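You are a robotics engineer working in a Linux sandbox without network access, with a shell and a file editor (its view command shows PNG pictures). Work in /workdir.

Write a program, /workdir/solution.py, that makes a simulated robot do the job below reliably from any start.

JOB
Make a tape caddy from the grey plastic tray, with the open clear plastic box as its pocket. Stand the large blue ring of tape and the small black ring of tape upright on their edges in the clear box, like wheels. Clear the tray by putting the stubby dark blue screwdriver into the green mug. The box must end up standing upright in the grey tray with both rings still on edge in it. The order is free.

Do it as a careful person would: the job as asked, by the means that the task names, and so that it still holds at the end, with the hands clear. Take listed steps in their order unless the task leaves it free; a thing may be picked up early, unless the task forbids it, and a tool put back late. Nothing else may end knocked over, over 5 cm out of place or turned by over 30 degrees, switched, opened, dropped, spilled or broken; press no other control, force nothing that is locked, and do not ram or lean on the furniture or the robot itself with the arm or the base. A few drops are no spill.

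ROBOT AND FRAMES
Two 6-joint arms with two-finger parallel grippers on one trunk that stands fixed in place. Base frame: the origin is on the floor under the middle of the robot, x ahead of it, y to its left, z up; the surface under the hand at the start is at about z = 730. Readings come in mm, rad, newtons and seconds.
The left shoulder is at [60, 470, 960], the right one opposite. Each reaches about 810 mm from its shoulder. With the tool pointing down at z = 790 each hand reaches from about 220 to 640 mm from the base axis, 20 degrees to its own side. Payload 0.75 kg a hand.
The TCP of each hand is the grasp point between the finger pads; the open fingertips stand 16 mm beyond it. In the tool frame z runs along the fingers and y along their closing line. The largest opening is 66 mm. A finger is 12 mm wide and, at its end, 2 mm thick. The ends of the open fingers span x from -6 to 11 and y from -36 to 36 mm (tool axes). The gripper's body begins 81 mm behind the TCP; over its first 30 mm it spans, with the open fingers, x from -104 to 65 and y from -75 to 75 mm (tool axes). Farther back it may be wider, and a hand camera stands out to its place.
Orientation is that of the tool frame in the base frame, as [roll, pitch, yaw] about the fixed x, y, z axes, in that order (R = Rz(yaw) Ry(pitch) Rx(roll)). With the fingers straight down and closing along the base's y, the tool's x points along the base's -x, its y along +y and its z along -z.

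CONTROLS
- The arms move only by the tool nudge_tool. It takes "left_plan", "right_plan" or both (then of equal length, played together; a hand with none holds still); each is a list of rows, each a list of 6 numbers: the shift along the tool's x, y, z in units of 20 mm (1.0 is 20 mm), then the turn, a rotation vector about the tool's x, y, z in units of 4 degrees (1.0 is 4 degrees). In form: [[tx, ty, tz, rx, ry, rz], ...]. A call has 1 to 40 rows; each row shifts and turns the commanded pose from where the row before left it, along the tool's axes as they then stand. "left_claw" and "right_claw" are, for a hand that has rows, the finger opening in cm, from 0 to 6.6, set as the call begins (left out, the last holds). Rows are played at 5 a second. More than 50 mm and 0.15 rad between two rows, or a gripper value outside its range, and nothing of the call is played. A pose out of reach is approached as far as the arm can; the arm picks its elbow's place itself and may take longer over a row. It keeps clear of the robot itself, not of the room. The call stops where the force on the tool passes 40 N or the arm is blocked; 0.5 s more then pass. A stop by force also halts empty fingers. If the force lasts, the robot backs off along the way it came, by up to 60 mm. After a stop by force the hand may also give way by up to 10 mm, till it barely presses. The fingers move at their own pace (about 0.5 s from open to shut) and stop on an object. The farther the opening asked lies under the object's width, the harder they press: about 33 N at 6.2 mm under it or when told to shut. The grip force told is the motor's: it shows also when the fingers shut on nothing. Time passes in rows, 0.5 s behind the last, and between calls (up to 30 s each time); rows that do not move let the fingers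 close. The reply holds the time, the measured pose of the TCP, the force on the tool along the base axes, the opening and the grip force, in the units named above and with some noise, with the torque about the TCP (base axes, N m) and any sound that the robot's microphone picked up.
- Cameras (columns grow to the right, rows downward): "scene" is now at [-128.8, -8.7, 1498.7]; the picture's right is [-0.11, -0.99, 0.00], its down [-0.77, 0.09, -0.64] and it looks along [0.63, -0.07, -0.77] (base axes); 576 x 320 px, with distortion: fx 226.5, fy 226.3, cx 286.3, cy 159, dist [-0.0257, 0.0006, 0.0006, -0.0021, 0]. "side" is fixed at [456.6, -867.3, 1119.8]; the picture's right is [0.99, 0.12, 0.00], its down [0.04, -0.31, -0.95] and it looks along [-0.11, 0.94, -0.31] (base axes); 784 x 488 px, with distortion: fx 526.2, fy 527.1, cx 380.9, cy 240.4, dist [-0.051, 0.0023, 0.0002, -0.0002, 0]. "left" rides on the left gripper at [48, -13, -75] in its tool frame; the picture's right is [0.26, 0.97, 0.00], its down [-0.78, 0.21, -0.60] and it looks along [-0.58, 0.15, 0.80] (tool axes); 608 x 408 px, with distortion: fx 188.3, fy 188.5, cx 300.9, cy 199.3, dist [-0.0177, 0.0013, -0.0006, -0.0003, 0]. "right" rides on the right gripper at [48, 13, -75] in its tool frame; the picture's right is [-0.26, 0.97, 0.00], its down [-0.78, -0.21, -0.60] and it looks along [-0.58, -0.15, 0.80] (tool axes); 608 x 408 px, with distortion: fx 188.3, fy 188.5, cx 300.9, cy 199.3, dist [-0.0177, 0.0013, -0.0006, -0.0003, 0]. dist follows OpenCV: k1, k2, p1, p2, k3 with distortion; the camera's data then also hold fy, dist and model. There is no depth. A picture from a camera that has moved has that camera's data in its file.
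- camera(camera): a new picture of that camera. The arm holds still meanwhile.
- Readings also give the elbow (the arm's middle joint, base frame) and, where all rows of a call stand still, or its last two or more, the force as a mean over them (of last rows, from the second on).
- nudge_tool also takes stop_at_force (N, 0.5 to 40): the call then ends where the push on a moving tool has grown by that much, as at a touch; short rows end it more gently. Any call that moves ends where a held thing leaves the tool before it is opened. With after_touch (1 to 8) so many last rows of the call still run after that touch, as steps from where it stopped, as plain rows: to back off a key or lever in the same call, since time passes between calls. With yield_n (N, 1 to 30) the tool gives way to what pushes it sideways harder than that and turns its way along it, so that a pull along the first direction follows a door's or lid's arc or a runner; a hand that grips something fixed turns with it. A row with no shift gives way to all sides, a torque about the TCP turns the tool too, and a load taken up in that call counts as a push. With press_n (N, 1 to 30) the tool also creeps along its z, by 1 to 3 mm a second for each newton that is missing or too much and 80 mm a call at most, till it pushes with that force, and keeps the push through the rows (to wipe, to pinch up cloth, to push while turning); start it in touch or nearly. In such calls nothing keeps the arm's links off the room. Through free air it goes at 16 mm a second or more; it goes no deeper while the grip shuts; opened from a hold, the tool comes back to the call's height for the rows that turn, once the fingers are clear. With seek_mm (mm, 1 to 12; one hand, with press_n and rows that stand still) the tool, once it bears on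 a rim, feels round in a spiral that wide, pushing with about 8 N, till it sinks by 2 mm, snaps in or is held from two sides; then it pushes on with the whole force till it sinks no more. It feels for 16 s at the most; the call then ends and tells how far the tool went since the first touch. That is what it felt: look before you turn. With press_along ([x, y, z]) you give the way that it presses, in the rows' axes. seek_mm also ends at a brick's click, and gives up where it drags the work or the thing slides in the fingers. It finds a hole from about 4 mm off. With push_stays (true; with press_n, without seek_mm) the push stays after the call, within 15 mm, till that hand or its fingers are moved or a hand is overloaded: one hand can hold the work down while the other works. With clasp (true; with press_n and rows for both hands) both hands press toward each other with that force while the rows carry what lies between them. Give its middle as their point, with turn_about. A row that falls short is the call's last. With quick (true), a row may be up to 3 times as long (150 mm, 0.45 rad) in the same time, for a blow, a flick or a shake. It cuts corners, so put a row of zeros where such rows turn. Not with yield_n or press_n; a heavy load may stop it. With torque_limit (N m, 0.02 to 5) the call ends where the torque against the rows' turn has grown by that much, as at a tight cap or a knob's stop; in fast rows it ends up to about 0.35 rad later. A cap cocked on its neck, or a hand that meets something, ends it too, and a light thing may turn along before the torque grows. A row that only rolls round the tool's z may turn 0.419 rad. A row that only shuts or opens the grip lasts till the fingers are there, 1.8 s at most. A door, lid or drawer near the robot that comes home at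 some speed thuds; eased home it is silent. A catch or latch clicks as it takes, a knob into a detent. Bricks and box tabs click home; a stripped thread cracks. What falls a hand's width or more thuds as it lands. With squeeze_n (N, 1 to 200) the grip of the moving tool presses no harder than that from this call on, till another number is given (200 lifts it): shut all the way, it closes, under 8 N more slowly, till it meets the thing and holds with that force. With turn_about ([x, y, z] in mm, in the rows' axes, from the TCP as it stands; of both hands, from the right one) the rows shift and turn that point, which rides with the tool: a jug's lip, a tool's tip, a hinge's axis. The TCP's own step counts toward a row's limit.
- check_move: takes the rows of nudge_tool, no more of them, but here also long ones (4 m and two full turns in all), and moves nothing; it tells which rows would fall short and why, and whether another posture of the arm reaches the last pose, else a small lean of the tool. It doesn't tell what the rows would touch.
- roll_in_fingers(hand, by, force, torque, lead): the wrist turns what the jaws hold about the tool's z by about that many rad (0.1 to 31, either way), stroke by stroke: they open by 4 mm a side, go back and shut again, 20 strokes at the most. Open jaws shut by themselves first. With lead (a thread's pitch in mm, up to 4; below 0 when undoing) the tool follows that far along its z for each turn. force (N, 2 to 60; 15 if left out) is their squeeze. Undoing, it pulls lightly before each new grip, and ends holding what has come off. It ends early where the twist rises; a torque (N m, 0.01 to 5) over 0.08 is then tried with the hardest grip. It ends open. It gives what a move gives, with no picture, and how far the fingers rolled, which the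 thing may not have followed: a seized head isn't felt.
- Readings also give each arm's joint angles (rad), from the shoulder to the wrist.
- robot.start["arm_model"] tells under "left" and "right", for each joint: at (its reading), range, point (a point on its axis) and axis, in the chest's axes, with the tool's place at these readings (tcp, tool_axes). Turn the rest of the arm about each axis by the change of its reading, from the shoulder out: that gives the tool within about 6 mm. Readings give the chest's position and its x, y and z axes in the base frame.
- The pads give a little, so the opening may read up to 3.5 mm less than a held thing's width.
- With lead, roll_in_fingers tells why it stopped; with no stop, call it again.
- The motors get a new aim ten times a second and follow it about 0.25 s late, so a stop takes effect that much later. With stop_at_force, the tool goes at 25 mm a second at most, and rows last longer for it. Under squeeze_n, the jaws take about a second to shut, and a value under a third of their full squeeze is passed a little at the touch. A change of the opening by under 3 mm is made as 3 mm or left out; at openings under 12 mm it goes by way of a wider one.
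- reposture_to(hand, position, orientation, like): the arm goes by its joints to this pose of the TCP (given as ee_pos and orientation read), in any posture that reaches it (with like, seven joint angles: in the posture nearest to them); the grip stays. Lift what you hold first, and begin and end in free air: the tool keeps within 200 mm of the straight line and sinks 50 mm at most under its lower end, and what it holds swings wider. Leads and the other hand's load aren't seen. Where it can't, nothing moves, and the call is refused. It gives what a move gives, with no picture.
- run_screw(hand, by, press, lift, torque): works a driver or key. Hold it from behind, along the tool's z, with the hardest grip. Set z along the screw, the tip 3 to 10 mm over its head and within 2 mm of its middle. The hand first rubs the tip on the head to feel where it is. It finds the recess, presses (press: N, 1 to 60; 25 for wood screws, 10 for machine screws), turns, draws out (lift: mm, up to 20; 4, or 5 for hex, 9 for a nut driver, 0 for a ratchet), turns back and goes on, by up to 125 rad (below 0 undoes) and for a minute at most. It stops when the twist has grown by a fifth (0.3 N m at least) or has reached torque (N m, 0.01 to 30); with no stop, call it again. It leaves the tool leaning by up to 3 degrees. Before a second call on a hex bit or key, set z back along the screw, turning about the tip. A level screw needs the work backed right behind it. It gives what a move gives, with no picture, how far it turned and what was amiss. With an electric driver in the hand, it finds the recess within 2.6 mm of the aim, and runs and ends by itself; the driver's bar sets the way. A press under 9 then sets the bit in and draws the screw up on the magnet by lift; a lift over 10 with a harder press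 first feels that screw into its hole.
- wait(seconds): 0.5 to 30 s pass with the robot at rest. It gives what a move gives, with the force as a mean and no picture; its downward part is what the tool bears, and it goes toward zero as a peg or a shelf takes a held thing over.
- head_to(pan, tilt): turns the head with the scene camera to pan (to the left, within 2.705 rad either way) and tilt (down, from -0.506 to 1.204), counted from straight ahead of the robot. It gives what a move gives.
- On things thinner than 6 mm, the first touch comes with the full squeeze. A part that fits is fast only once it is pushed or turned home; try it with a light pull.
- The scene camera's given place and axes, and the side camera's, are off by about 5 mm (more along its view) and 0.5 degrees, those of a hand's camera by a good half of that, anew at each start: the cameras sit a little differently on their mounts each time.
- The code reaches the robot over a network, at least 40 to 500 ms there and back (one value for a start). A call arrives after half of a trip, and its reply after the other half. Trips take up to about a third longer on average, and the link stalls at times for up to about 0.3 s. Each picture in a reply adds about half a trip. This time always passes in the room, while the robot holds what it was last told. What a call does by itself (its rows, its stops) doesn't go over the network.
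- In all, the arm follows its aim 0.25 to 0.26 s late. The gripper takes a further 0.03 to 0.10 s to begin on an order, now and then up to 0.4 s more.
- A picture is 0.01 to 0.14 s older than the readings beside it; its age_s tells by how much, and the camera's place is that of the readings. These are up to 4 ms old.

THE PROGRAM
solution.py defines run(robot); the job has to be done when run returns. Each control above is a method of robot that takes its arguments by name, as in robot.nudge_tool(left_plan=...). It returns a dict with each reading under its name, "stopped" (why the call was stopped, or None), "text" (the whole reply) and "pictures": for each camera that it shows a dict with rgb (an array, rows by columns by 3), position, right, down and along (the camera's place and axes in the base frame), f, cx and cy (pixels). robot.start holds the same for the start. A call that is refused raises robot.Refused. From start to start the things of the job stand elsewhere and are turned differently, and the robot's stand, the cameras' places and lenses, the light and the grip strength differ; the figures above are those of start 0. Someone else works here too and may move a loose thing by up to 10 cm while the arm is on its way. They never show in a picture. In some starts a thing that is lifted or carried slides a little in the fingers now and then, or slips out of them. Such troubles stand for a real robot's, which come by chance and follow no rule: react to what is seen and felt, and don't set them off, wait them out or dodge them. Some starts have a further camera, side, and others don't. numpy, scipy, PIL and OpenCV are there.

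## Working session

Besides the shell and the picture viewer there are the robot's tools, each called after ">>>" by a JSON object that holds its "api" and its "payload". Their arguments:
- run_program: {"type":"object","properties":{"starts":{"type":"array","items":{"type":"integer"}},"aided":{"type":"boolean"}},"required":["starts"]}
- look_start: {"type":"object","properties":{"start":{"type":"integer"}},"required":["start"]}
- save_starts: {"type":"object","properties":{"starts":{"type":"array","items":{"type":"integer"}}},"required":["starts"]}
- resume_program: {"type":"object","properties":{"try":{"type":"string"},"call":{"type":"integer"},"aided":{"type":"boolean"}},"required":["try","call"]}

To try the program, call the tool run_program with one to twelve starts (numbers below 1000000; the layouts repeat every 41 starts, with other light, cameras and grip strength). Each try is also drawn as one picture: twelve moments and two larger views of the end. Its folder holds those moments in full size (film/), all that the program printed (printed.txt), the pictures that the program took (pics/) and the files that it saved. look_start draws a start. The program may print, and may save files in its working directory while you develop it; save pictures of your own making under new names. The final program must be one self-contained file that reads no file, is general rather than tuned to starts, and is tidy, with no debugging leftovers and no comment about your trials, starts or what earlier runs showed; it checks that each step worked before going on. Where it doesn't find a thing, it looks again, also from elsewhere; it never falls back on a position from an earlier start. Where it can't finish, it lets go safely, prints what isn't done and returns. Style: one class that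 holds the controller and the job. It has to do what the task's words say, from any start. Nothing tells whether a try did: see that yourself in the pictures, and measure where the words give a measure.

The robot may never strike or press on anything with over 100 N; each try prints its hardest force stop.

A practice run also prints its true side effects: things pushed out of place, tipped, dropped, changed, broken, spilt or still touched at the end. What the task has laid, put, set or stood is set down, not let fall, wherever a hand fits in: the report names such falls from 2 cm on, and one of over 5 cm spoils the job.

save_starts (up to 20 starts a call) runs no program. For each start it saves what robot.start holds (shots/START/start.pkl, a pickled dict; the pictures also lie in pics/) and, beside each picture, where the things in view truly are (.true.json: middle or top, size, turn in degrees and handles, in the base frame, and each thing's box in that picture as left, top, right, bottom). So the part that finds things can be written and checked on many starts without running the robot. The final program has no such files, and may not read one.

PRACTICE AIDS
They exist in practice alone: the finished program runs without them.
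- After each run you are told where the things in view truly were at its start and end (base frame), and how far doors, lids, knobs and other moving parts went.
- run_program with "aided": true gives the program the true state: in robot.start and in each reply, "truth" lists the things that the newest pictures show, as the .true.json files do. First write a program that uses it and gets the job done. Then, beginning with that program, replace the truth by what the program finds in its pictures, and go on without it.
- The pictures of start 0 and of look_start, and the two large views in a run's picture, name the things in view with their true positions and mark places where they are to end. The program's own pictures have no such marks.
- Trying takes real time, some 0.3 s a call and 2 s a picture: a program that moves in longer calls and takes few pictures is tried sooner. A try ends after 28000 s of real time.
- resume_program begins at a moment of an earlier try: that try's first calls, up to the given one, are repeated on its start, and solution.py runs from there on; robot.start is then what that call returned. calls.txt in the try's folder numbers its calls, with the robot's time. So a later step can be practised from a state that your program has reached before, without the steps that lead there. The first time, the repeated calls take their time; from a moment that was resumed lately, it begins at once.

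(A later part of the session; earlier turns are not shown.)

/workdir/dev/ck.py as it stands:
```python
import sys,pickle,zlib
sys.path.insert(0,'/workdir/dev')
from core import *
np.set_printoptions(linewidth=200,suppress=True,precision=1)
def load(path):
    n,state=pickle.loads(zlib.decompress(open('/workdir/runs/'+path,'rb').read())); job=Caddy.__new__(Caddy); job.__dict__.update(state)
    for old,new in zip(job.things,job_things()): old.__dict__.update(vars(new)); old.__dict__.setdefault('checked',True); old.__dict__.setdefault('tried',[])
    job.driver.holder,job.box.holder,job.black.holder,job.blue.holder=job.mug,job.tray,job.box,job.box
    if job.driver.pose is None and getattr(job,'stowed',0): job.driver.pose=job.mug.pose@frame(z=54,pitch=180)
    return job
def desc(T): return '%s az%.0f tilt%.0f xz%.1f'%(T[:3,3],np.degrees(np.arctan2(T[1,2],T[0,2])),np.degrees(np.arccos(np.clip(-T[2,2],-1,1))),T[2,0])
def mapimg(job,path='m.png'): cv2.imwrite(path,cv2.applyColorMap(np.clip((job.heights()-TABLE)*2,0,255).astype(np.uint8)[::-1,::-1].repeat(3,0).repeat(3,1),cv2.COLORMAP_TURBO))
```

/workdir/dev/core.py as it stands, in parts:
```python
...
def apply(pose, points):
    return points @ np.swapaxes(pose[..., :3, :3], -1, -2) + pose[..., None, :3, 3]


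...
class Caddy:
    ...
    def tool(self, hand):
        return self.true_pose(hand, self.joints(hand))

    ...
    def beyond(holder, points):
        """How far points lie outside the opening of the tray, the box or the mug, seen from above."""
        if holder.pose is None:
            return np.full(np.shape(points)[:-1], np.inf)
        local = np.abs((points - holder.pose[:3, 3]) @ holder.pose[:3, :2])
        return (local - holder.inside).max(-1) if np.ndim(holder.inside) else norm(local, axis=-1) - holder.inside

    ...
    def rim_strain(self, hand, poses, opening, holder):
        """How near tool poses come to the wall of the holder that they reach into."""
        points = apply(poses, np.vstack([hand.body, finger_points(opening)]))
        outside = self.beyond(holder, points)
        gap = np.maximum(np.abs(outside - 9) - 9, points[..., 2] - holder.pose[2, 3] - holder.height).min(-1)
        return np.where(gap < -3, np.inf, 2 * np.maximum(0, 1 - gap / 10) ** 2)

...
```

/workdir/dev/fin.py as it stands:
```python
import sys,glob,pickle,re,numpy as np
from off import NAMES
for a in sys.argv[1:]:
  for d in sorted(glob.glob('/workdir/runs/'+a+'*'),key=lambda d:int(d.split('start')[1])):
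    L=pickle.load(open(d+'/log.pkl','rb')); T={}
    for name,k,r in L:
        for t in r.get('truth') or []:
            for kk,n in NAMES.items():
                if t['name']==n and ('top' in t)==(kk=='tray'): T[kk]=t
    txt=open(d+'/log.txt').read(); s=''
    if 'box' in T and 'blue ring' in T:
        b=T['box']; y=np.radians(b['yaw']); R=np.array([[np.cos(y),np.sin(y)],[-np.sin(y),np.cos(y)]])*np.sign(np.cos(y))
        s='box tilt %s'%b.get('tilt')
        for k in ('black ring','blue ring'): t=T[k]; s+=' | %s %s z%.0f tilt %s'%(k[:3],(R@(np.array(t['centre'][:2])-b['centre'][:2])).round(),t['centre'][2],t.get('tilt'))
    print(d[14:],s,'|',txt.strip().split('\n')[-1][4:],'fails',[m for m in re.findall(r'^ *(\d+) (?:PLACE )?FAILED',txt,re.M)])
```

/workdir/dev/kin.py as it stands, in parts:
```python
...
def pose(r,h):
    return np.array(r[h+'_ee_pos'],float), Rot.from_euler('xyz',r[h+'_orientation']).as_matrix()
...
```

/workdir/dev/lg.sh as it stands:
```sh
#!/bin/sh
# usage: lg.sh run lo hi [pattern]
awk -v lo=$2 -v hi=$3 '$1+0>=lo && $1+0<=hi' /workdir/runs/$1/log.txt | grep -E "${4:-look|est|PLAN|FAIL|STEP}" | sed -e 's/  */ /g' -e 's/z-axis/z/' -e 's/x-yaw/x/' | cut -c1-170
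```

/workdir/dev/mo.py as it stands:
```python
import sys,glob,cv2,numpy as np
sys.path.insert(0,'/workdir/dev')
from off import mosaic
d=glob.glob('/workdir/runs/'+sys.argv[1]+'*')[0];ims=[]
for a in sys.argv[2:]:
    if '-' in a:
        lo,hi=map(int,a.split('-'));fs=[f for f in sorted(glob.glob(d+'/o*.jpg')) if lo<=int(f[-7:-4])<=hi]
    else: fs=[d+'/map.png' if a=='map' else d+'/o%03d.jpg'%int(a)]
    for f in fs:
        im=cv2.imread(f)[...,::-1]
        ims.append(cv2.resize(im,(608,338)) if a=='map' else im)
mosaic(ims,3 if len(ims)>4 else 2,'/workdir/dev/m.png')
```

>>> {"api": "run_program", "payload": {"starts": [16,17,18,19,20,21,22,23,24,25,26,27], "aided": true}}

```text
start 16: the program ran to its end; ended at 449 s after 178 calls; force stops 0; side effects: none; picture: runs/016_start16/film.png
truly, at the start (base frame, mm): masking tape middle [320.0, 23.0, 742.0], turned 147.0 degrees; spares box top [352.0, -219.0, 734.0], turned -171.0 degrees; insulating tape middle [392.0, -373.0, 739.0], turned 40.0 degrees; stubby screwdriver middle [610.0, -200.0, 750.0], turned 180.0 degrees; mug middle [432.0, 294.0, 777.0], turned 120.0 degrees; spares box middle [352.0, -219.0, 760.0], turned -171.0 degrees; ball tray top [610.0, -200.0, 734.0], turned -90.0 degrees; sponge middle [545.0, 80.0, 746.0]; ball tube cap middle [660.0, 20.0, 868.0], turned 180.0 degrees; ball tube middle [660.0, 20.0, 797.0], turned 180.0 degrees; lid middle [350.0, -500.0, 748.0], turned 180.0 degrees; usb stick middle [586.0, -375.0, 734.0], turned -110.0 degrees; ball tray middle [610.0, -200.0, 746.0], turned -90.0 degrees
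truly, at the end (base frame, mm): masking tape middle [616.0, -213.0, 794.0], turned -4.0 degrees; spares box top [606.0, -199.0, 738.0], turned -3.0 degrees; insulating tape middle [608.0, -185.0, 769.0], turned -3.0 degrees; stubby screwdriver middle [440.0, 287.0, 784.0], turned 97.0 degrees; mug middle [432.0, 294.0, 777.0], turned 120.0 degrees; spares box middle [606.0, -199.0, 764.0], turned -3.0 degrees; ball tray top [609.0, -200.0, 734.0], turned -90.0 degrees; lid middle [350.0, -500.0, 748.0], turned 180.0 degrees
truly, parts that move: top pedestal drawer slides from 0 (shut) to 455 (open) mm: 0 at the start, 0 to 0 on the way, 0 at the end; middle pedestal drawer slides from 0 (shut) to 455 (open) mm: 0 at the start, 0 to 0 on the way, 0 at the end

start 17: the program ran to its end; ended at 447 s after 172 calls; force stops 0; side effects: none; picture: runs/016_start17/film.png
truly, at the start (base frame, mm): masking tape middle [468.0, -3.0, 742.0], turned 21.0 degrees; spares box top [402.0, -269.0, 734.0], turned -60.0 degrees; insulating tape middle [527.0, -433.0, 739.0], turned -79.0 degrees; stubby screwdriver middle [660.0, -250.0, 750.0], turned -180.0 degrees; mug middle [589.0, 216.0, 777.0], turned -90.0 degrees; spares box middle [402.0, -269.0, 760.0], turned -60.0 degrees; ball tray top [660.0, -250.0, 734.0], turned -90.0 degrees; sponge middle [595.0, 30.0, 746.0]; lid middle [400.0, -550.0, 748.0], turned -180.0 degrees; ball tube cap middle [710.0, -30.0, 868.0], turned -180.0 degrees
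truly, at the end (base frame, mm): masking tape middle [656.0, -266.0, 794.0], turned 172.0 degrees; spares box top [659.0, -252.0, 738.0], turned 172.0 degrees; insulating tape middle [655.0, -237.0, 769.0], turned -8.0 degrees; stubby screwdriver middle [595.0, 238.0, 784.0], turned 30.0 degrees; mug middle [589.0, 216.0, 777.0], turned -90.0 degrees; spares box middle [659.0, -252.0, 764.0], turned 172.0 degrees; ball tray top [663.0, -257.0, 734.0], turned -91.0 degrees; lid middle [400.0, -550.0, 748.0], turned -180.0 degrees
truly, parts that move: top pedestal drawer slides from 0 (shut) to 455 (open) mm: 0 at the start, 0 to 0 on the way, 0 at the end

start 18: the program ran to its end; ended at 480 s after 205 calls; force stops 0; side effects: none; picture: runs/016_start18/film.png
truly, at the start (base frame, mm): masking tape middle [298.0, -101.0, 742.0], turned -109.0 degrees; spares box top [367.0, -290.0, 734.0], turned -127.0 degrees; insulating tape middle [500.0, -370.0, 739.0], turned 180.0 degrees; stubby screwdriver middle [610.0, -200.0, 750.0], turned 180.0 degrees; mug middle [589.0, 254.0, 777.0], turned -120.0 degrees; spares box middle [367.0, -290.0, 760.0], turned -127.0 degrees; ball tray top [610.0, -200.0, 734.0], turned -90.0 degrees; lid middle [350.0, -500.0, 748.0], turned 180.0 degrees; sponge middle [545.0, 80.0, 746.0]; ball tube cap middle [660.0, 20.0, 868.0], turned 180.0 degrees; usb stick middle [586.0, -375.0, 734.0], turned -110.0 degrees; ball tray middle [610.0, -200.0, 746.0], turned -90.0 degrees; ball tube middle [660.0, 20.0, 797.0], turned 180.0 degrees
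truly, at the end (base frame, mm): masking tape middle [602.0, -204.0, 794.0], turned -6.0 degrees; spares box top [606.0, -192.0, 738.0], turned -7.0 degrees; insulating tape middle [588.0, -174.0, 768.0], turned 173.0 degrees; stubby screwdriver middle [604.0, 277.0, 784.0], turned 53.0 degrees; mug middle [589.0, 254.0, 777.0], turned -120.0 degrees; spares box middle [606.0, -192.0, 764.0], turned -7.0 degrees; ball tray top [609.0, -202.0, 734.0], turned -90.0 degrees; lid middle [350.0, -500.0, 748.0], turned 180.0 degrees
something is in the way of the black ring

start 19: the program ran to its end; ended at 472 s after 180 calls; force stops 0; side effects: none; picture: runs/016_start19/film.png
truly, at the start (base frame, mm): masking tape middle [286.0, -78.0, 742.0], turned 87.0 degrees; spares box top [323.0, -343.0, 734.0], turned -180.0 degrees; insulating tape middle [451.0, -368.0, 739.0], turned 2.0 degrees; stubby screwdriver middle [610.0, -200.0, 750.0], turned 180.0 degrees; mug middle [543.0, 229.0, 777.0], turned 53.0 degrees; spares box middle [323.0, -343.0, 760.0], turned -180.0 degrees; ball tray top [610.0, -200.0, 734.0], turned -90.0 degrees; lid middle [350.0, -500.0, 748.0], turned 180.0 degrees; sponge middle [545.0, 80.0, 746.0]; ball tube cap middle [660.0, 20.0, 868.0], turned 180.0 degrees; usb stick middle [586.0, -375.0, 734.0], turned -110.0 degrees; ball tube middle [660.0, 20.0, 797.0], turned 180.0 degrees
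truly, at the end (base frame, mm): masking tape middle [616.0, -210.0, 792.0], turned 178.0 degrees; spares box top [608.0, -198.0, 738.0], turned -3.0 degrees; insulating tape middle [614.0, -184.0, 769.0], turned -2.0 degrees; stubby screwdriver middle [538.0, 219.0, 783.0], turned 25.0 degrees; mug middle [543.0, 229.0, 777.0], turned 53.0 degrees; spares box middle [608.0, -198.0, 764.0], turned -3.0 degrees; ball tray top [609.0, -203.0, 734.0], turned -90.0 degrees; lid middle [350.0, -500.0, 748.0], turned 180.0 degrees

start 20: the program ran to its end; ended at 412 s after 176 calls; force stops 0; side effects: none; picture: runs/016_start20/film.png
truly, at the start (base frame, mm): masking tape middle [395.0, -88.0, 742.0], turned 132.0 degrees; spares box top [289.0, -327.0, 734.0], turned 114.0 degrees; insulating tape middle [452.0, -389.0, 739.0], turned -132.0 degrees; stubby screwdriver middle [610.0, -200.0, 750.0], turned -180.0 degrees; mug middle [498.0, 232.0, 777.0], turned -86.0 degrees; spares box middle [289.0, -327.0, 760.0], turned 114.0 degrees; ball tray top [610.0, -200.0, 734.0], turned -90.0 degrees; lid middle [350.0, -500.0, 748.0], turned -180.0 degrees; usb stick middle [586.0, -375.0, 734.0], turned -110.0 degrees; sponge middle [545.0, 80.0, 746.0]; ball tube cap middle [660.0, 20.0, 868.0], turned -180.0 degrees; ball tray middle [610.0, -200.0, 746.0], turned -90.0 degrees; ball tube middle [660.0, 20.0, 797.0], turned -180.0 degrees
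truly, at the end (base frame, mm): masking tape middle [610.0, -215.0, 794.0], turned 5.0 degrees; spares box top [611.0, -199.0, 738.0], turned -174.0 degrees; insulating tape middle [609.0, -186.0, 769.0], turned -175.0 degrees; stubby screwdriver middle [498.0, 256.0, 783.0], turned 83.0 degrees; mug middle [498.0, 232.0, 777.0], turned -86.0 degrees; spares box middle [611.0, -199.0, 764.0], turned -174.0 degrees; ball tray top [610.0, -200.0, 734.0], turned -90.0 degrees; lid middle [350.0, -500.0, 748.0], turned -180.0 degrees
truly, parts that move: space bar slides from 0 (shut) to 1 (open) mm: -0 at the start, -0 to -0 on the way, -0 at the end

start 21: the program ran to its end; ended at 485 s after 204 calls; force stops 0; side effects: none; picture: runs/016_start21/film.png
truly, at the start (base frame, mm): masking tape middle [360.0, 42.0, 742.0], turned 95.0 degrees; spares box top [362.0, -222.0, 734.0], turned 163.0 degrees; insulating tape middle [480.0, -340.0, 739.0], turned -93.0 degrees; stubby screwdriver middle [660.0, -150.0, 750.0], turned 180.0 degrees; mug middle [596.0, 285.0, 777.0], turned -35.0 degrees; spares box middle [362.0, -222.0, 760.0], turned 163.0 degrees; ball tray top [660.0, -150.0, 734.0], turned -90.0 degrees; lid middle [400.0, -450.0, 748.0], turned 180.0 degrees; sponge middle [595.0, 130.0, 746.0]; ball tube cap middle [710.0, 70.0, 868.0], turned 180.0 degrees; ball tube middle [710.0, 70.0, 797.0], turned 180.0 degrees; usb stick middle [636.0, -325.0, 734.0], turned -110.0 degrees; ball tray middle [660.0, -150.0, 746.0], turned -90.0 degrees
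truly, at the end (base frame, mm): masking tape middle [665.0, -137.0, 792.0], turned 1.0 degrees; spares box top [657.0, -152.0, 738.0], turned 6.0 degrees; insulating tape middle [661.0, -164.0, 768.0], turned 4.0 degrees; stubby screwdriver middle [583.0, 303.0, 784.0], turned 66.0 degrees; mug middle [596.0, 285.0, 777.0], turned -36.0 degrees; spares box middle [657.0, -152.0, 764.0], turned 6.0 degrees; ball tray top [660.0, -151.0, 734.0], turned -90.0 degrees; lid middle [400.0, -450.0, 748.0], turned 180.0 degrees
truly, parts that move: top pedestal drawer slides from 0 (shut) to 455 (open) mm: 0 at the start, 0 to 0 on the way, 0 at the end
the screwdriver has moved
something is in the way of the black ring

start 22: the program ran to its end; ended at 459 s after 181 calls; force stops 0; side effects: none; picture: runs/016_start22/film.png
truly, at the start (base frame, mm): masking tape middle [443.0, 54.0, 742.0], turned 13.0 degrees; spares box top [402.0, -189.0, 734.0], turned -10.0 degrees; insulating tape middle [547.0, -356.0, 739.0], turned -23.0 degrees; stubby screwdriver middle [660.0, -150.0, 750.0], turned 180.0 degrees; mug middle [485.0, 277.0, 777.0], turned 178.0 degrees; spares box middle [402.0, -189.0, 760.0], turned -10.0 degrees; ball tray top [660.0, -150.0, 734.0], turned -90.0 degrees; sponge middle [595.0, 130.0, 746.0]; ball tube cap middle [710.0, 70.0, 868.0], turned 180.0 degrees; lid middle [400.0, -450.0, 748.0], turned 180.0 degrees; ball tube middle [710.0, 70.0, 797.0], turned 180.0 degrees
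truly, at the end (base frame, mm): masking tape middle [646.0, -156.0, 794.0], turned 159.0 degrees; spares box top [651.0, -156.0, 738.0], turned 177.0 degrees; insulating tape middle [613.0, -171.0, 768.0], turned -19.0 degrees; stubby screwdriver middle [502.0, 283.0, 783.0], turned 98.0 degrees; mug middle [485.0, 277.0, 777.0], turned 178.0 degrees; spares box middle [651.0, -156.0, 764.0], turned 177.0 degrees; ball tray top [664.0, -150.0, 734.0], turned -90.0 degrees; lid middle [400.0, -450.0, 748.0], turned 180.0 degrees
truly, parts that move: top pedestal drawer slides from 0 (shut) to 455 (open) mm: 0 at the start, 0 to 0 on the way, 0 at the end; middle pedestal drawer slides from 0 (shut) to 455 (open) mm: 0 at the start, 0 to 0 on the way, 0 at the end

start 23: the program ran to its end; ended at 468 s after 184 calls; force stops 0; side effects: none; picture: runs/016_start23/film.png
truly, at the start (base frame, mm): masking tape middle [378.0, -58.0, 742.0], turned -88.0 degrees; spares box top [377.0, -229.0, 734.0], turned 33.0 degrees; insulating tape middle [410.0, -362.0, 739.0], turned 82.0 degrees; stubby screwdriver middle [610.0, -200.0, 750.0], turned 180.0 degrees; mug middle [543.0, 206.0, 777.0], turned -154.0 degrees; spares box middle [377.0, -229.0, 760.0], turned 33.0 degrees; ball tray top [610.0, -200.0, 734.0], turned -90.0 degrees; sponge middle [545.0, 80.0, 746.0]; ball tube cap middle [660.0, 20.0, 868.0], turned 180.0 degrees; ball tube middle [660.0, 20.0, 797.0], turned 180.0 degrees; ball tray middle [610.0, -200.0, 746.0], turned -90.0 degrees; lid middle [350.0, -500.0, 748.0], turned 180.0 degrees
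truly, at the end (base frame, mm): masking tape middle [610.0, -211.0, 794.0], turned -3.0 degrees; spares box top [601.0, -198.0, 738.0], turned 177.0 degrees; insulating tape middle [566.0, -184.0, 768.0], turned 177.0 degrees; stubby screwdriver middle [559.0, 207.0, 784.0], turned -91.0 degrees; mug middle [543.0, 206.0, 777.0], turned -154.0 degrees; spares box middle [601.0, -198.0, 764.0], turned 177.0 degrees; ball tray top [610.0, -201.0, 734.0], turned -90.0 degrees; lid middle [350.0, -500.0, 748.0], turned 180.0 degrees
the blue ring has moved

start 24: the program ran to its end; ended at 461 s after 197 calls; force stops 0; side effects: none; picture: runs/016_start24/film.png
truly, at the start (base frame, mm): masking tape middle [275.0, 37.0, 742.0], turned -4.0 degrees; spares box top [317.0, -192.0, 734.0], turned 137.0 degrees; insulating tape middle [461.0, -285.0, 739.0], turned -64.0 degrees; stubby screwdriver middle [610.0, -150.0, 750.0], turned 180.0 degrees; mug middle [595.0, 277.0, 777.0], turned -26.0 degrees; spares box middle [317.0, -192.0, 760.0], turned 137.0 degrees; ball tray top [610.0, -150.0, 734.0], turned -90.0 degrees; lid middle [350.0, -450.0, 748.0], turned 180.0 degrees; ball tube cap middle [660.0, 70.0, 868.0], turned 180.0 degrees; sponge middle [545.0, 130.0, 746.0]
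truly, at the end (base frame, mm): masking tape middle [603.0, -139.0, 794.0], turned 177.0 degrees; spares box top [606.0, -150.0, 738.0], turned -3.0 degrees; insulating tape middle [610.0, -164.0, 768.0], turned -5.0 degrees; stubby screwdriver middle [583.0, 290.0, 783.0], turned 51.0 degrees; mug middle [595.0, 277.0, 777.0], turned -26.0 degrees; spares box middle [606.0, -150.0, 764.0], turned -3.0 degrees; ball tray top [610.0, -151.0, 734.0], turned -90.0 degrees; lid middle [350.0, -450.0, 748.0], turned 180.0 degrees

start 25: the program ran to its end; ended at 743 s after 288 calls; force stops 0; side effects: none; picture: runs/016_start25/film.png
truly, at the start (base frame, mm): masking tape middle [312.0, -24.0, 742.0], turned 71.0 degrees; spares box top [358.0, -214.0, 734.0], turned -132.0 degrees; insulating tape middle [582.0, -412.0, 739.0], turned 95.0 degrees; stubby screwdriver middle [610.0, -150.0, 750.0], turned -180.0 degrees; mug middle [447.0, 326.0, 777.0], turned -75.0 degrees; spares box middle [358.0, -214.0, 760.0], turned -132.0 degrees; ball tray top [610.0, -150.0, 734.0], turned -90.0 degrees; lid middle [350.0, -450.0, 748.0], turned -180.0 degrees; usb stick middle [586.0, -325.0, 734.0], turned -110.0 degrees; ball tube cap middle [660.0, 70.0, 868.0], turned -180.0 degrees; sponge middle [545.0, 130.0, 746.0]; ball tray middle [610.0, -150.0, 746.0], turned -90.0 degrees; ball tube middle [660.0, 70.0, 797.0], turned -180.0 degrees
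truly, at the end (base frame, mm): masking tape middle [618.0, -163.0, 793.0], turned -178.0 degrees; spares box top [609.0, -148.0, 738.0], turned 2.0 degrees; insulating tape middle [598.0, -136.0, 769.0], turned -179.0 degrees; stubby screwdriver middle [446.0, 355.0, 781.0], turned 86.0 degrees; mug middle [447.0, 326.0, 777.0], turned -75.0 degrees; spares box middle [609.0, -148.0, 764.0], turned 2.0 degrees; ball tray top [612.0, -150.0, 734.0], turned -89.0 degrees; lid middle [350.0, -450.0, 748.0], turned -180.0 degrees
truly, parts that move: space bar slides from 0 (shut) to 1 (open) mm: -0 at the start, -0 to -0 on the way, -0 at the end; laptop lid turns from 0 (shut) to 135 (open) degrees: 122.3 at the start, 122.3 to 122.3 on the way, 122.3 at the end; laptop power button slides from 0 (shut) to 1 (open) mm: -0 at the start, -0 to -0 on the way, -0 at the end
something is in the way of the screwdriver
the screwdriver slipped out of the fingers
the black ring is not where it was
the black ring is not where it was

start 26: the program ran to its end; ended at 435 s after 182 calls; force stops 0; side effects: none; picture: runs/016_start26/film.png
truly, at the start (base frame, mm): masking tape middle [365.0, 49.0, 742.0], turned 19.0 degrees; spares box top [353.0, -333.0, 734.0], turned 179.0 degrees; insulating tape middle [495.0, -355.0, 739.0], turned 17.0 degrees; stubby screwdriver middle [610.0, -200.0, 750.0], turned 180.0 degrees; mug middle [553.0, 276.0, 777.0], turned 97.0 degrees; spares box middle [353.0, -333.0, 760.0], turned 179.0 degrees; ball tray top [610.0, -200.0, 734.0], turned -90.0 degrees; sponge middle [545.0, 80.0, 746.0]; ball tube cap middle [660.0, 20.0, 868.0], turned 180.0 degrees; lid middle [350.0, -500.0, 748.0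], turned 180.0 degrees; ball tube middle [660.0, 20.0, 797.0], turned 180.0 degrees
truly, at the end (base frame, mm): masking tape middle [611.0, -209.0, 794.0], turned 178.0 degrees; spares box top [606.0, -197.0, 738.0], turned -4.0 degrees; insulating tape middle [617.0, -183.0, 769.0], turned -2.0 degrees; stubby screwdriver middle [560.0, 263.0, 784.0], turned 63.0 degrees; mug middle [552.0, 275.0, 777.0], turned 98.0 degrees; spares box middle [606.0, -197.0, 764.0], turned -4.0 degrees; ball tray top [609.0, -200.0, 734.0], turned -90.0 degrees; lid middle [350.0, -500.0, 748.0], turned 180.0 degrees
the screwdriver has moved

start 27: the program ran to its end; ended at 492 s after 201 calls; force stops 0; side effects: none; picture: runs/016_start27/film.png
truly, at the start (base frame, mm): masking tape middle [468.0, 37.0, 742.0], turned 169.0 degrees; spares box top [459.0, -180.0, 734.0], turned -75.0 degrees; insulating tape middle [454.0, -420.0, 739.0], turned -110.0 degrees; stubby screwdriver middle [660.0, -250.0, 750.0], turned -180.0 degrees; mug middle [533.0, 232.0, 777.0], turned -63.0 degrees; spares box middle [459.0, -180.0, 760.0], turned -75.0 degrees; ball tray top [660.0, -250.0, 734.0], turned -90.0 degrees; sponge middle [595.0, 30.0, 746.0]; ball tube cap middle [710.0, -30.0, 868.0], turned -180.0 degrees; ball tube middle [710.0, -30.0, 797.0], turned -180.0 degrees
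truly, at the end (base frame, mm): masking tape middle [668.0, -261.0, 794.0], turned -10.0 degrees; spares box top [657.0, -246.0, 738.0], turned 169.0 degrees; insulating tape middle [650.0, -228.0, 769.0], turned -11.0 degrees; stubby screwdriver middle [531.0, 254.0, 784.0], turned 51.0 degrees; mug middle [533.0, 232.0, 777.0], turned -63.0 degrees; spares box middle [657.0, -246.0, 764.0], turned 169.0 degrees; ball tray top [660.0, -250.0, 734.0], turned -89.0 degrees; lid middle [400.0, -550.0, 748.0], turned -180.0 degrees
truly, parts that move: top pedestal drawer slides from 0 (shut) to 455 (open) mm: 0 at the start, 0 to 0 on the way, 0 at the end
the box is not where it was
```

```bash
cd /workdir/dev; python3 fin.py 016; ./lg.sh 016_start22 118 181 "PLAN|FAIL|STEP|look|est|fingers" | cut -c1-150
```

```text
016_start16 box tilt 0 | bla [ 1. 14.] z769 tilt 90 | blu [ 11. -13.] z794 tilt 90 | cpu 48 clock 449.1 fails []
016_start17 box tilt 0 | bla [-6. 14.] z769 tilt 90 | blu [ -1. -14.] z794 tilt 90 | cpu 46 clock 446.9 fails []
016_start18 box tilt 0 | bla [-20.  16.] z768 tilt 90 | blu [ -3. -12.] z794 tilt 90 | cpu 48 clock 480.2 fails ['150']
016_start19 box tilt 0 | bla [ 5. 14.] z769 tilt 90 | blu [  9. -12.] z792 tilt 90 | cpu 47 clock 472.4 fails []
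016_start20 box tilt 0 | bla [-1. 13.] z769 tilt 90 | blu [ -3. -16.] z794 tilt 90 | cpu 47 clock 411.9 fails []
016_start21 box tilt 0 | bla [  3. -12.] z768 tilt 90 | blu [10. 14.] z792 tilt 90 | cpu 50 clock 485.1 fails ['54', '156']
016_start22 box tilt 0 | bla [-37. -17.] z768 tilt 90 | blu [-5. -0.] z794 tilt 90 | cpu 44 clock 459.3 fails []
016_start23 box tilt 0 | bla [-36.  12.] z768 tilt 90 | blu [ 10. -13.] z794 tilt 90 | cpu 50 clock 468.4 fails ['148']
016_start24 box tilt 0 | bla [  5. -14.] z768 tilt 90 | blu [-4. 11.] z794 tilt 90 | cpu 48 clock 460.8 fails []
016_start25 box tilt 0 | bla [-11.  12.] z769 tilt 90 | blu [  8. -15.] z793 tilt 90 | cpu 87 clock 743.2 fails ['41', '67', '67', '219', '236']
016_start26 box tilt 0 | bla [10. 15.] z769 tilt 90 | blu [  6. -12.] z794 tilt 90 | cpu 50 clock 435.4 fails ['52']
016_start27 box tilt 0 | bla [-10.  16.] z769 tilt 90 | blu [ 14. -13.] z794 tilt 90 | cpu 55 clock 492.1 fails ['84']
118 fingers 66 66.0 [ 496.6 -333.4 768.9]
121 look r ['bla'] bla* 0.99/0.6
121 est [ 504.5 -338.5 760.9] z 119.5 90.0 x -145.7 | true [508.0, -332.0, 760.0] -150.0 90 [716.0, 804.0]
121 STEP black ring
121 PLAN black ring right final hold 0 cost 3.29 [ 512.2 -334.2 787.8] az-150 tilt12 xz0.2 cpu 38
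123 look r ['bla'] tra 0.79/0.6 bla* 0.93/1.0 box~ 0.58/0.6
123 est [ 505.4 -337.5 760.9] z 119.4 90.0 x -151.4 | true [508.0, -332.0, 760.0] -150.0 90 [716.0, 804.0]
125 look r ['bla'] tra 0.58/0.6 bla* 0.86/1.0 box~ 0.58/0.6
125 est [ 503.3 -338.5 760.9] z 119.1 90.0 x -149.5 | true [508.0, -332.0, 760.0] -150.0 90 [716.0, 804.0]
128 fingers 0 18.0 [ 511.2 -333.7 786.5]
130 look r [] HELD 0.99/0.5 n1 rot[-0.6 0.6 -0.5] sh[-1.5 0.1 2.2] w18.0
130 est [ 502.6 -338.5 789.6] z -60.0 91.0 x -154.2 | true [506.0, -333.0, 791.0] -149.0 90 [747.0, 835.0]
133 look r ['box'] HELD 1.00/0.5 n1 rot[0.3 1.4 0.2] sh[-0.1 0.1 -0.2] w18.0 tra 0.96/0.6 box 0.81/0.6
133 est [ 651.4 -154.9 734.2] z -123.8 0.1 x -3.8 | true [652.0, -149.0, 764.0] 176.0 0 [734.0, 795.0]
133 est [ 651.7 -169.4 845.2] z 86.9 89.9 x -2.9 | true [652.0, -163.0, 845.0] -2.0 90 [802.0, 888.0]
135 look r ['box'] HELD 1.00/0.5 n1 rot[-0.1 -0.1 -0. ] sh[-0.2 0. -0.2] w18.0 tra 0.90/0.6 box 0.82/0.5
135 est [ 651. -155. 734.4] z -138.2 0.1 x -3.9 | true [652.0, -149.0, 764.0] 176.0 0 [734.0, 795.0]
135 est [ 650.9 -168.5 847.7] z 86.5 89.7 x -3.2 | true [651.0, -162.0, 847.0] -2.0 91 [806.0, 888.0]
144 fingers 28 28.0 [ 632.3 -168.2 793.6]
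147 look r ['bla'] tra 0.93/0.8 (bla 0.43/1.0) [bla?45 0.98/1.0] bla* 0.98/1.0 box 0.66/1.0
147 est [ 613.5 -169. 768.9] z -92.6 90.0 x 166.9 | true [613.0, -164.0, 768.0] -2.0 90 [724.0, 812.0]
147 STEP blue ring
147 PLAN blue ring right final hold 1 cost 4.30 [397.3 45.2 752.4] az96 tilt32 xz-0.5 cpu 40
149 look r ['blu'] blu* 1.00/0.9 mug~ 0.81/0.8
149 est [444.3 52.1 742.7] z 150.5 0.1 x 2.8 | true [443.0, 54.0, 742.0] 13.0 0 [730.0, 755.0]
151 look r ['blu'] blu* 1.00/0.8 mug 0.85/0.6
151 est [443.5 51.3 742.7] z 172.4 0.0 x 5.4 | true [443.0, 54.0, 742.0] 13.0 0 [730.0, 755.0]
154 fingers 0 17.8 [398.2 45.5 751.8]
156 look r [] HELD 0.88/0.6 n1 rot[1.6 0.2 0. ] sh[ 0.5 1.3 -1.9] w17.8
156 est [444.1 47.6 773.1] z 127.1 1.5 x 94.9 | true [444.0, 51.0, 771.0] 12.0 1 [757.0, 785.0]
159 look r ['box'] HELD 0.77/0.6 n1 rot[-0.8 0.7 0.6] sh[-0.3 0.4 -0.2] w17.5 [box?45 0.00/0.0] [box?130 0.00/0.0] [box?310 0.00/0.0]
159 est [ 650.4 -155.4 734.4] z -128.7 0.1 x -3.0 | true [649.0, -152.0, 764.0] 179.0 0 [734.0, 795.0]
159 est [ 651. -143.1 871.4] z -93.5 91.8 x -0.9 | true [653.0, -138.0, 869.0] 178.0 90 [790.0, 949.0]
161 look r ['box'] HELD 0.90/0.6 n1 rot[ 1.1 -1.1 -0.9] sh[ 0.1 -0.3 0.3] w17.5 tra 0.98/0.6 bla 0.98/0.9 [box?45 0.76/0.7] box 0.76/0.7
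161 est [ 650.4 -156. 734.4] z -118.0 0.1 x -2.4 | true [649.0, -152.0, 764.0] 179.0 0 [734.0, 795.0]
161 est [ 504. -114.7 934. ] z -117.3 46.2 x -121.4 | true [505.0, -111.0, 932.0] 156.0 45 [881.0, 983.0]
163 look r ['box'] HELD 0.76/0.6 n1 rot[-1.1 1. 0.9] sh[-0.1 0.2 -0.5] w17.5 [box?45 0.00/0.0] [box?130 0.00/0.0] [box?310 0.00/0.0]
163 est [ 650.4 -156. 734.4] z -118.0 0.1 x -2.4 | true [649.0, -152.0, 764.0] 179.0 0 [734.0, 795.0]
163 est [ 651. -141.5 875.3] z -92.7 92.1 x 0.2 | true [654.0, -136.0, 873.0] 178.0 90 [794.0, 952.0]
173 fingers 40 39.5 [ 688.7 -152.6 823.7]
176 look r ['blu'] tra 0.87/0.6 (blu 0.24/0.8) [blu?45 0.84/0.8] blu* 0.84/0.8 box 0.74/0.5
176 est [ 644.5 -159.7 793.9] z 68.8 90.0 x 168.7 | true [646.0, -156.0, 794.0] 159.0 90 [737.0, 851.0]
176 STEP black ring
178 look r ['bla'] tra 0.85/0.8 (blu 0.50/1.0) [blu?45 0.51/1.0] [blu?130 0.51/1.0] bla* 0.87/0.6 box 0.68/0.8
178 est [ 615.3 -176.4 769. ] z -108.7 90.0 x 165.9 | true [613.0, -171.0, 768.0] -19.0 90 [724.0, 812.0]
178 STEP blue ring
180 look r ['blu'] tra 0.95/0.9 blu 0.97/1.0 bla 0.91/0.6 box 0.79/0.9
180 est [ 645.7 -160.6 793.9] z 68.9 90.0 x -165.2 | true [646.0, -156.0, 794.0] 159.0 90 [737.0, 851.0]
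```

```bash
cd /workdir/dev; ./lg.sh 016_start22 160 176 "glide|travel|fingers" | cut -c1-150; python3 mo.py 016_start22 161 163 176 180
```

```text
160 travel r [ 543.9 -139.9 941.1] az60 tilt15 xz0.3 err [-1.9 -2.7 -3.2] q [ 32 51 43 9 71 152] rows 22 w 17.5
162 travel r [ 687.4 -153.3 900.9] az66 tilt66 xz0.7 err [0.8 1.6 1.2] q [15 69 38 75 46 48] rows 23 w 17.5
165 glide r [ 687.5 -152.9 886.8] az66 tilt65 xz0.7 err [ 0.8 0.2 -0.7] [-0.2 -0.1 0.7] n2 F [30. 8.8 -8.6] w 17.5
166 glide r [ 687.5 -152.9 868.8] az66 tilt65 xz0.7 err [-0.6 -0.7 0.5] [ 0.1 -0.4 0.4] n1 F [-16. -4. 4.] w 17.5
167 glide r [ 687.5 -152.9 848.8] az66 tilt65 xz0.7 err [-0.9 0.2 -0.2] [0.4 0.1 0.2] n1 F [-25.2 -7.6 6.3] w 17.5
171 glide r [ 687.5 -152.9 828.8] az66 tilt65 xz0.7 err [-0.4 0.2 0.7] [-0. 0.1 -0. ] n4 F [-19. -4.2 5.1] w 17.5
172 glide r [ 687.5 -152.9 822.3] az66 tilt65 xz0.7 err [-0.3 0.4 -0.2] [-0.1 0.1 0.3] n1 F [-19.4 -6.7 6.9] w 17.5
173 fingers 40 39.5 [ 688.7 -152.6 823.7]
174 glide r [ 666.8 -202.2 849.3] az66 tilt65 xz0.7 err [0.9 2.3 0.2] [-0.3 0.5 -0. ] n1 F [ 25.5 6.9 -11.1] w 39.5
175 glide r [ 655.8 -227. 882.1] az66 tilt65 xz0.7 err [ 0.2 -0.2 3.5] [-0.4 0. 0. ] n1 F [20.7 3.5 -8.6] w 65.5
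```

View /workdir/dev/m.png

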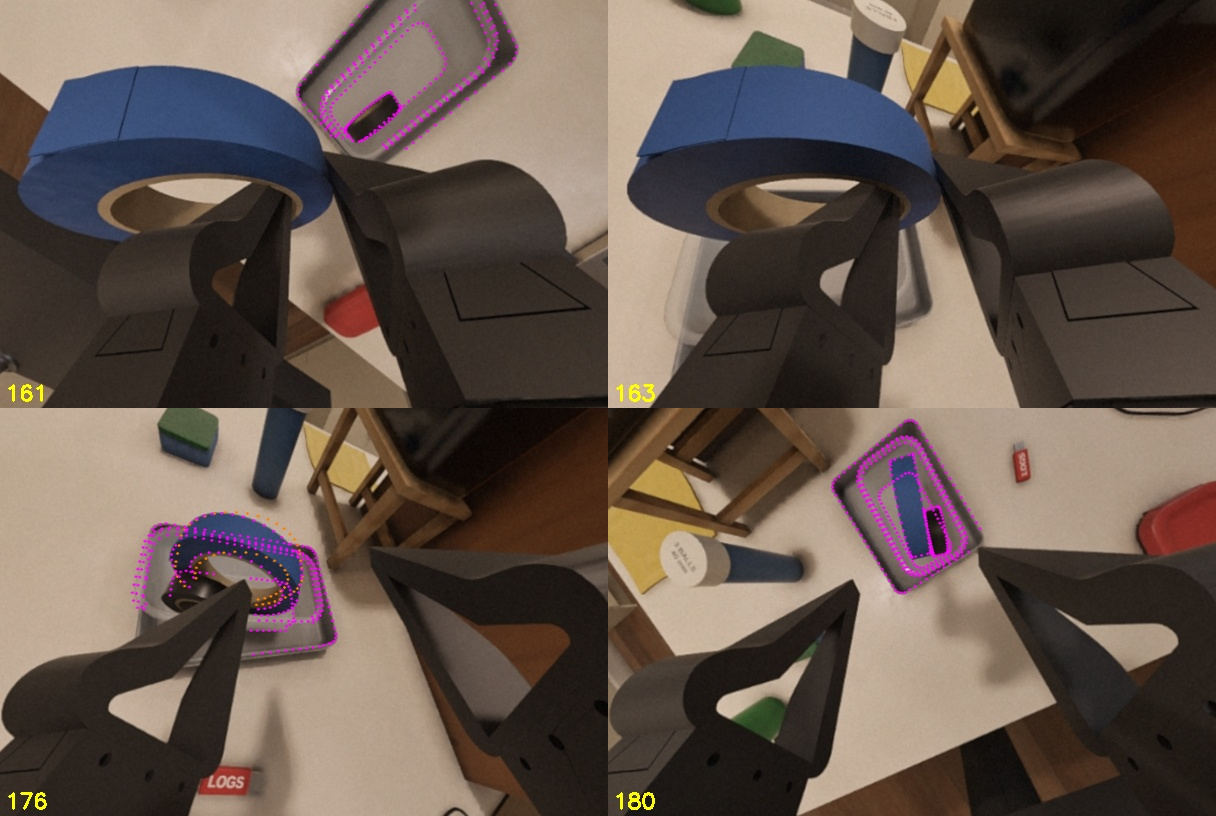

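```bash
cd /workdir/dev; cat > /workdir/solution.py <<'EOF'
import numpy as np, cv2
def run(robot):
    ims=[]
    def show(tag):
        r=robot.camera(camera='right'); ims.append(r['pictures']['right']['rgb'][...,::-1])
        for t in r['truth']:
            if t['name']=='masking tape': print(tag,t['centre'],t['yaw'],t.get('tilt'))
    show('held')
    r=robot.nudge_tool(right_plan=[[0]*6]*4,right_claw=4.0); show('open')
    for k in range(4):
        r=robot.nudge_tool(right_plan=[[0,0,-0.25,0,0,0]]*2+[[0]*6]); show('back %d %s'%(k,r['right_ee_pos']))
    cv2.imwrite('m.png',np.vstack([np.hstack(ims[:3]),np.hstack(ims[3:])]))
EOF
```

```text
(no output)
```

>>> {"api": "resume_program", "payload": {"try": "016_start22", "call": 172, "aided": true}}

```text
start 22: the program ran to its end; ended at 439 s after 11 calls; force stops 0; side effects: none; picture: runs/017_start22/film.png
truly, at the start (base frame, mm): masking tape middle [443.0, 54.0, 742.0], turned 13.0 degrees; spares box top [402.0, -189.0, 734.0], turned -10.0 degrees; insulating tape middle [547.0, -356.0, 739.0], turned -23.0 degrees; stubby screwdriver middle [660.0, -150.0, 750.0], turned 180.0 degrees; mug middle [485.0, 277.0, 777.0], turned 178.0 degrees; spares box middle [402.0, -189.0, 760.0], turned -10.0 degrees; ball tray top [660.0, -150.0, 734.0], turned -90.0 degrees; sponge middle [595.0, 130.0, 746.0]; ball tube cap middle [710.0, 70.0, 868.0], turned 180.0 degrees; lid middle [400.0, -450.0, 748.0], turned 180.0 degrees; ball tube middle [710.0, 70.0, 797.0], turned 180.0 degrees
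truly, at the end (base frame, mm): masking tape middle [627.0, -168.0, 794.0], turned 171.0 degrees; spares box top [639.0, -181.0, 738.0], turned 169.0 degrees; insulating tape middle [602.0, -187.0, 768.0], turned -11.0 degrees; stubby screwdriver middle [502.0, 283.0, 783.0], turned 98.0 degrees; mug middle [485.0, 277.0, 777.0], turned 178.0 degrees; spares box middle [639.0, -181.0, 764.0], turned 169.0 degrees; ball tray top [660.0, -157.0, 734.0], turned -91.0 degrees; ball tray middle [660.0, -157.0, 746.0], turned -91.0 degrees; usb stick middle [636.0, -325.0, 734.0], turned -110.0 degrees; ball tube middle [710.0, 70.0, 797.0], turned 180.0 degrees; ball tube cap middle [710.0, 70.0, 868.0], turned 180.0 degrees; wooden riser middle [867.0, 12.0, 809.0], turned 180.0 degrees; plastic tub middle [867.0, 12.0, 956.0], turned 180.0 degrees; sponge middle [595.0, 130.0, 746.0]; gamepad plug middle [723.0, -561.0, 742.0], turned 13.0 degrees; lid middle [400.0, -450.0, 748.0], turned 180.0 degrees
truly, parts that move: top pedestal drawer slides from 0 (shut) to 455 (open) mm: 0 at the start, 0 to 0 on the way, 0 at the end; middle pedestal drawer slides from 0 (shut) to 455 (open) mm: 0 at the start, 0 to 0 on the way, 0 at the end
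held [653.0, -138.0, 793.0] -180.0 88
open [662.0, -141.0, 794.0] 178.0 90
back 0 [690.1, -161.2, 823.7] [658.0, -146.0, 796.0] 175.0 93
back 1 [685.5, -168.8, 822.9] [646.0, -154.0, 797.0] 174.0 93
back 2 [681.0, -177.1, 822.9] [630.0, -160.0, 794.0] 172.0 90
back 3 [675.4, -186.4, 822.4] [627.0, -168.0, 794.0] 171.0 90
```

View /workdir/runs/017_start22/m.png

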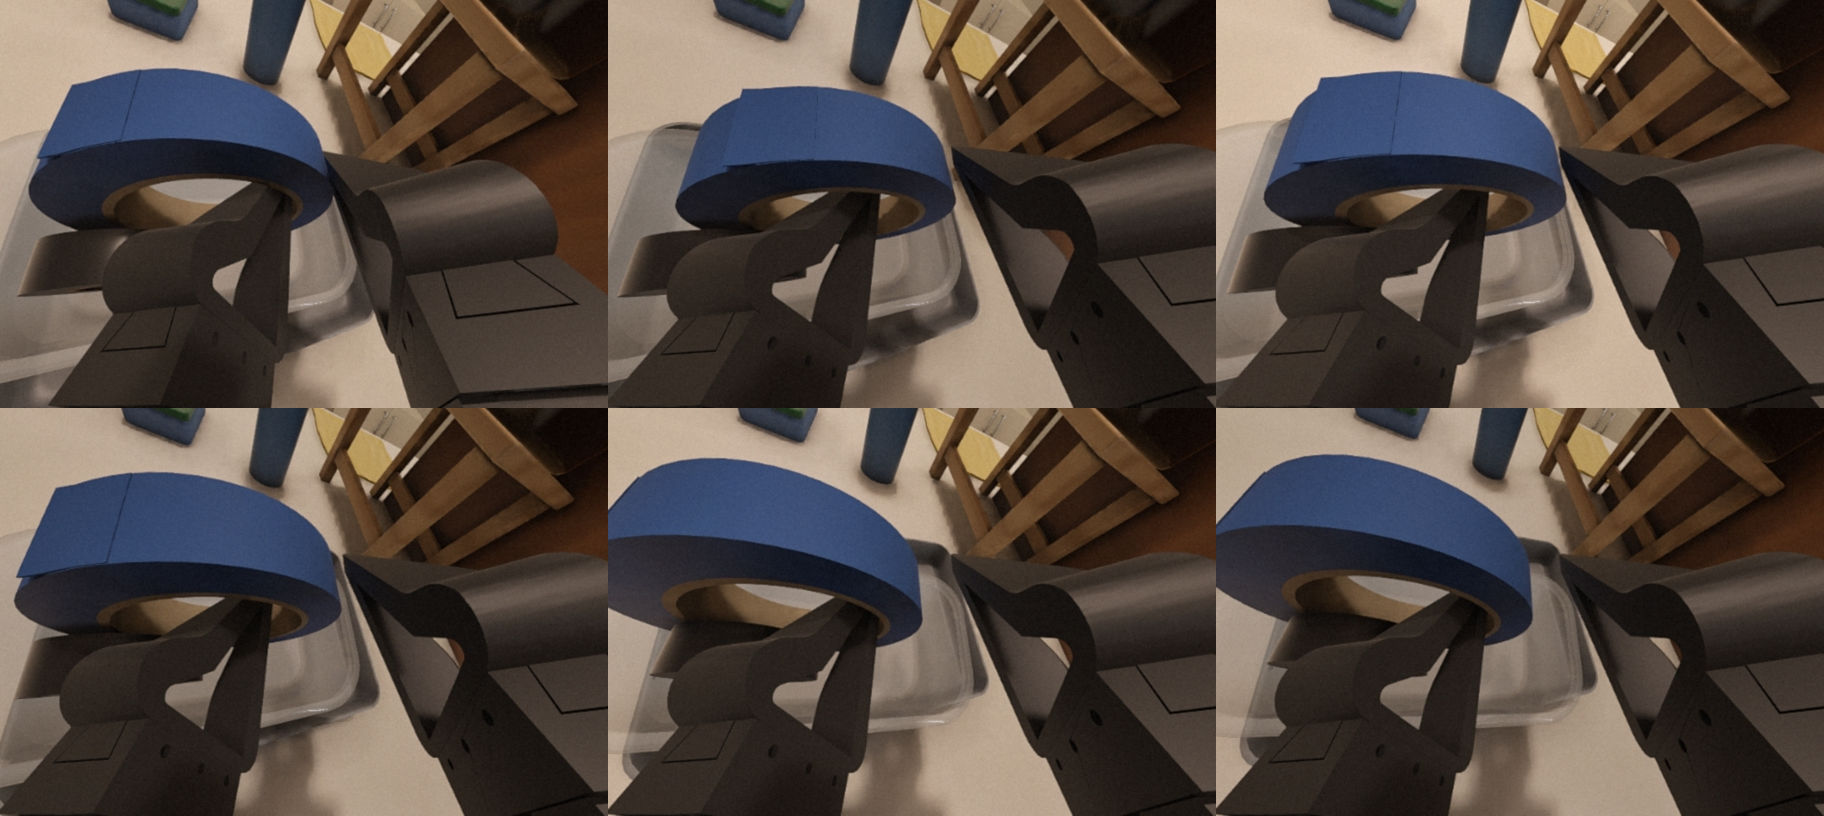

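```bash
cd /workdir/dev; cat > gap.py <<'EOF'
from ck import *
import glob,re
def dense(width):
    sections = np.array([[-80, -26, 24, 7, 30], [-57, -26, 24, 6.6, 30], [-35, -19, 20, 4.5, 23], [16, -4, 10, 0, 2.5]])
    rows = [[np.interp(z, sections[:, 0], column) for column in sections.T] for z in range(-80, 17, 3)]
    return np.array([[x, side * (width / 2 + y), z] for z, *s in rows for x in np.linspace(*s[:2],7) for y in np.linspace(*s[2:],4) for side in (-1, 1)])
for a in sys.argv[1:]:
  for d in sorted(glob.glob('/workdir/runs/'+a+'*'),key=lambda d:int(d.split('start')[1])):
    txt=open(d+'/log.txt').read(); n=int(re.findall(r'(\d+) +fingers 40',txt)[-1])
    cks=sorted(glob.glob(d+'/ck*')); ck=[c for c in cks if int(c[-7:-4])<n][-1]; job=load(ck[14:])
    L=pickle.load(open(d+'/log.pkl','rb')); job.reading=L[n][2]; h=job.right; T=job.tool(h)
    P=apply(T,dense(40)); o=job.beyond(job.box,P); up=P[:,2]-job.box.pose[2,3]-61
    g=np.hypot(np.maximum(0,np.abs(o-3)-3),np.maximum(up,0))+np.minimum(up,0)*(np.abs(o-3)<3)
    B=apply(inv(job.black.pose),P); gb=np.hypot(np.maximum(0,np.abs(B[:,2])-9.5),np.maximum(0,norm(B[:,:2],axis=1)-31))
    tr=[t for name,k,r in L[:n] for t in r.get('truth') or [] if t['name']=='masking tape'][-1]; te=[t for name,k,r in L for t in r.get('truth') or [] if t['name']=='masking tape'][-1]
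    print(d[14:],desc(T),'yz%.2f'%T[2,1],'rim %.1f black %.1f'%(g.min(),gb.min()),'strain %.1f'%job.rim_strain(h,T[None],40,job.box)[0],'moved',np.array(te['centre'][:2])-tr['centre'][:2],(te['yaw']-tr['yaw']+90)%180-90)
EOF
python3 gap.py 012 015 016 | sed -e 's/  */ /g'
```

```text
012_start2 [ 652.5 -255.5 828.9] az64 tilt70 xz0.6 yz0.76 rim 3.6 black 17.8 strain 1.1 moved [-10. 0.] -2.0
012_start3 [ 646.2 -166.3 823.6] az69 tilt68 xz0.7 yz0.61 rim 2.8 black 13.0 strain 1.3 moved [8. 0.] 0.0
012_start4 [ 689.1 -221.4 830. ] az63 tilt75 xz0.6 yz0.76 rim 2.6 black 14.5 strain 1.8 moved [ 5. -1.] 0.0
012_start5 [ 684.5 -225.5 829.4] az67 tilt72 xz0.6 yz0.74 rim 4.5 black 17.3 strain 1.1 moved [3. 0.] 0.0
012_start6 [ 688.2 -216.3 830.1] az64 tilt70 xz0.6 yz0.76 rim 4.5 black 15.4 strain 0.8 moved [7. 0.] 0.0
012_start9 [ 689.1 -165.7 833.4] az59 tilt76 xz0.4 yz0.88 rim 2.8 black 30.6 strain 1.4 moved [-3. -1.] -4.0
015_start7 [ 651.6 -158. 825.2] az69 tilt67 xz0.7 yz0.60 rim 5.4 black 13.2 strain 0.5 moved [-1. 0.] 0.0
015_start8 [ 679.3 -228.9 836.5] az58 tilt76 xz0.4 yz0.89 rim 7.2 black 31.8 strain 0.5 moved [ 8. -1.] -1.0
015_start10 [ 684. -216.6 837.5] az60 tilt75 xz0.4 yz0.88 rim 8.2 black 33.9 strain 0.3 moved [ 9. -1.] 0.0
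015_start11 [ 695.9 -269.6 830.3] az59 tilt71 xz0.6 yz0.75 rim 5.2 black 18.3 strain 0.8 moved [ 5. -1.] -18.0
015_start12 [ 689.3 -257.3 835.5] az64 tilt76 xz0.4 yz0.88 rim 3.8 black 25.1 strain 1.5 moved [13. 0.] 1.0
015_start13 [ 682.6 -167.3 835.8] az57 tilt77 xz0.4 yz0.88 rim 4.8 black 32.4 strain 0.9 moved [ 8. -1.] 0.0
015_start14 [ 651.7 -218. 825.2] az68 tilt69 xz0.7 yz0.63 rim 3.6 black 14.4 strain 1.1 moved [ 6. -1.] 2.0
015_start15 [ 686.8 -226.5 833.3] az61 tilt78 xz0.4 yz0.87 rim 3.0 black 34.0 strain 1.9 moved [ 3. -1.] 0.0
016_start16 [ 645.8 -219.5 825.4] az66 tilt65 xz0.7 yz0.59 rim 6.6 black 16.6 strain 0.3 moved [ 9. -1.] 0.0
016_start17 [ 695.1 -282. 833.7] az58 tilt69 xz0.6 yz0.75 rim 9.6 black 23.8 strain 0.1 moved [-4. 0.] -4.0
016_start18 [ 644.1 -216. 823.7] az63 tilt65 xz0.7 yz0.61 rim 4.4 black 28.2 strain 0.7 moved [-5. 0.] 0.0
016_start19 [ 657. -224.8 824.8] az73 tilt73 xz0.7 yz0.59 rim 2.6 black 16.9 strain 1.7 moved [3. 1.] 0.0
016_start20 [ 648.3 -216.3 830.1] az69 tilt71 xz0.5 yz0.77 rim 5.0 black 17.3 strain 0.8 moved [-4. -2.] 2.0
016_start21 [ 688.8 -145.8 836.1] az64 tilt75 xz0.4 yz0.87 rim 3.4 black 3.0 strain 1.4 moved [ 5. -1.] 0.0
016_start22 [ 689.2 -153.3 824.1] az66 tilt65 xz0.7 yz0.60 rim 5.0 black 20.7 strain 0.5 moved [ -7. -18.] -21.0
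016_start23 [ 638.4 -219. 825.5] az72 tilt75 xz0.7 yz0.61 rim 1.3 black 38.2 strain 2.4 moved [ 8. -1.] 0.0
016_start24 [ 570. -140.1 816.6] az100 tilt61 xz0.8 yz-0.39 rim 7.1 black 0.2 strain 0.2 moved [-5. 0.] 1.0
016_start25 [ 648.6 -168.9 830.8] az64 tilt72 xz0.6 yz0.75 rim 5.1 black 22.0 strain 0.8 moved [ 6. -1.] -2.0
016_start26 [ 649. -216.9 824.6] az67 tilt66 xz0.7 yz0.60 rim 5.4 black 14.5 strain 0.5 moved [2. 1.] 1.0
016_start27 [ 689. -282.5 830.7] az54 tilt70 xz0.5 yz0.77 rim 5.3 black 22.2 strain 0.7 moved [10. -3.] 0.0
```

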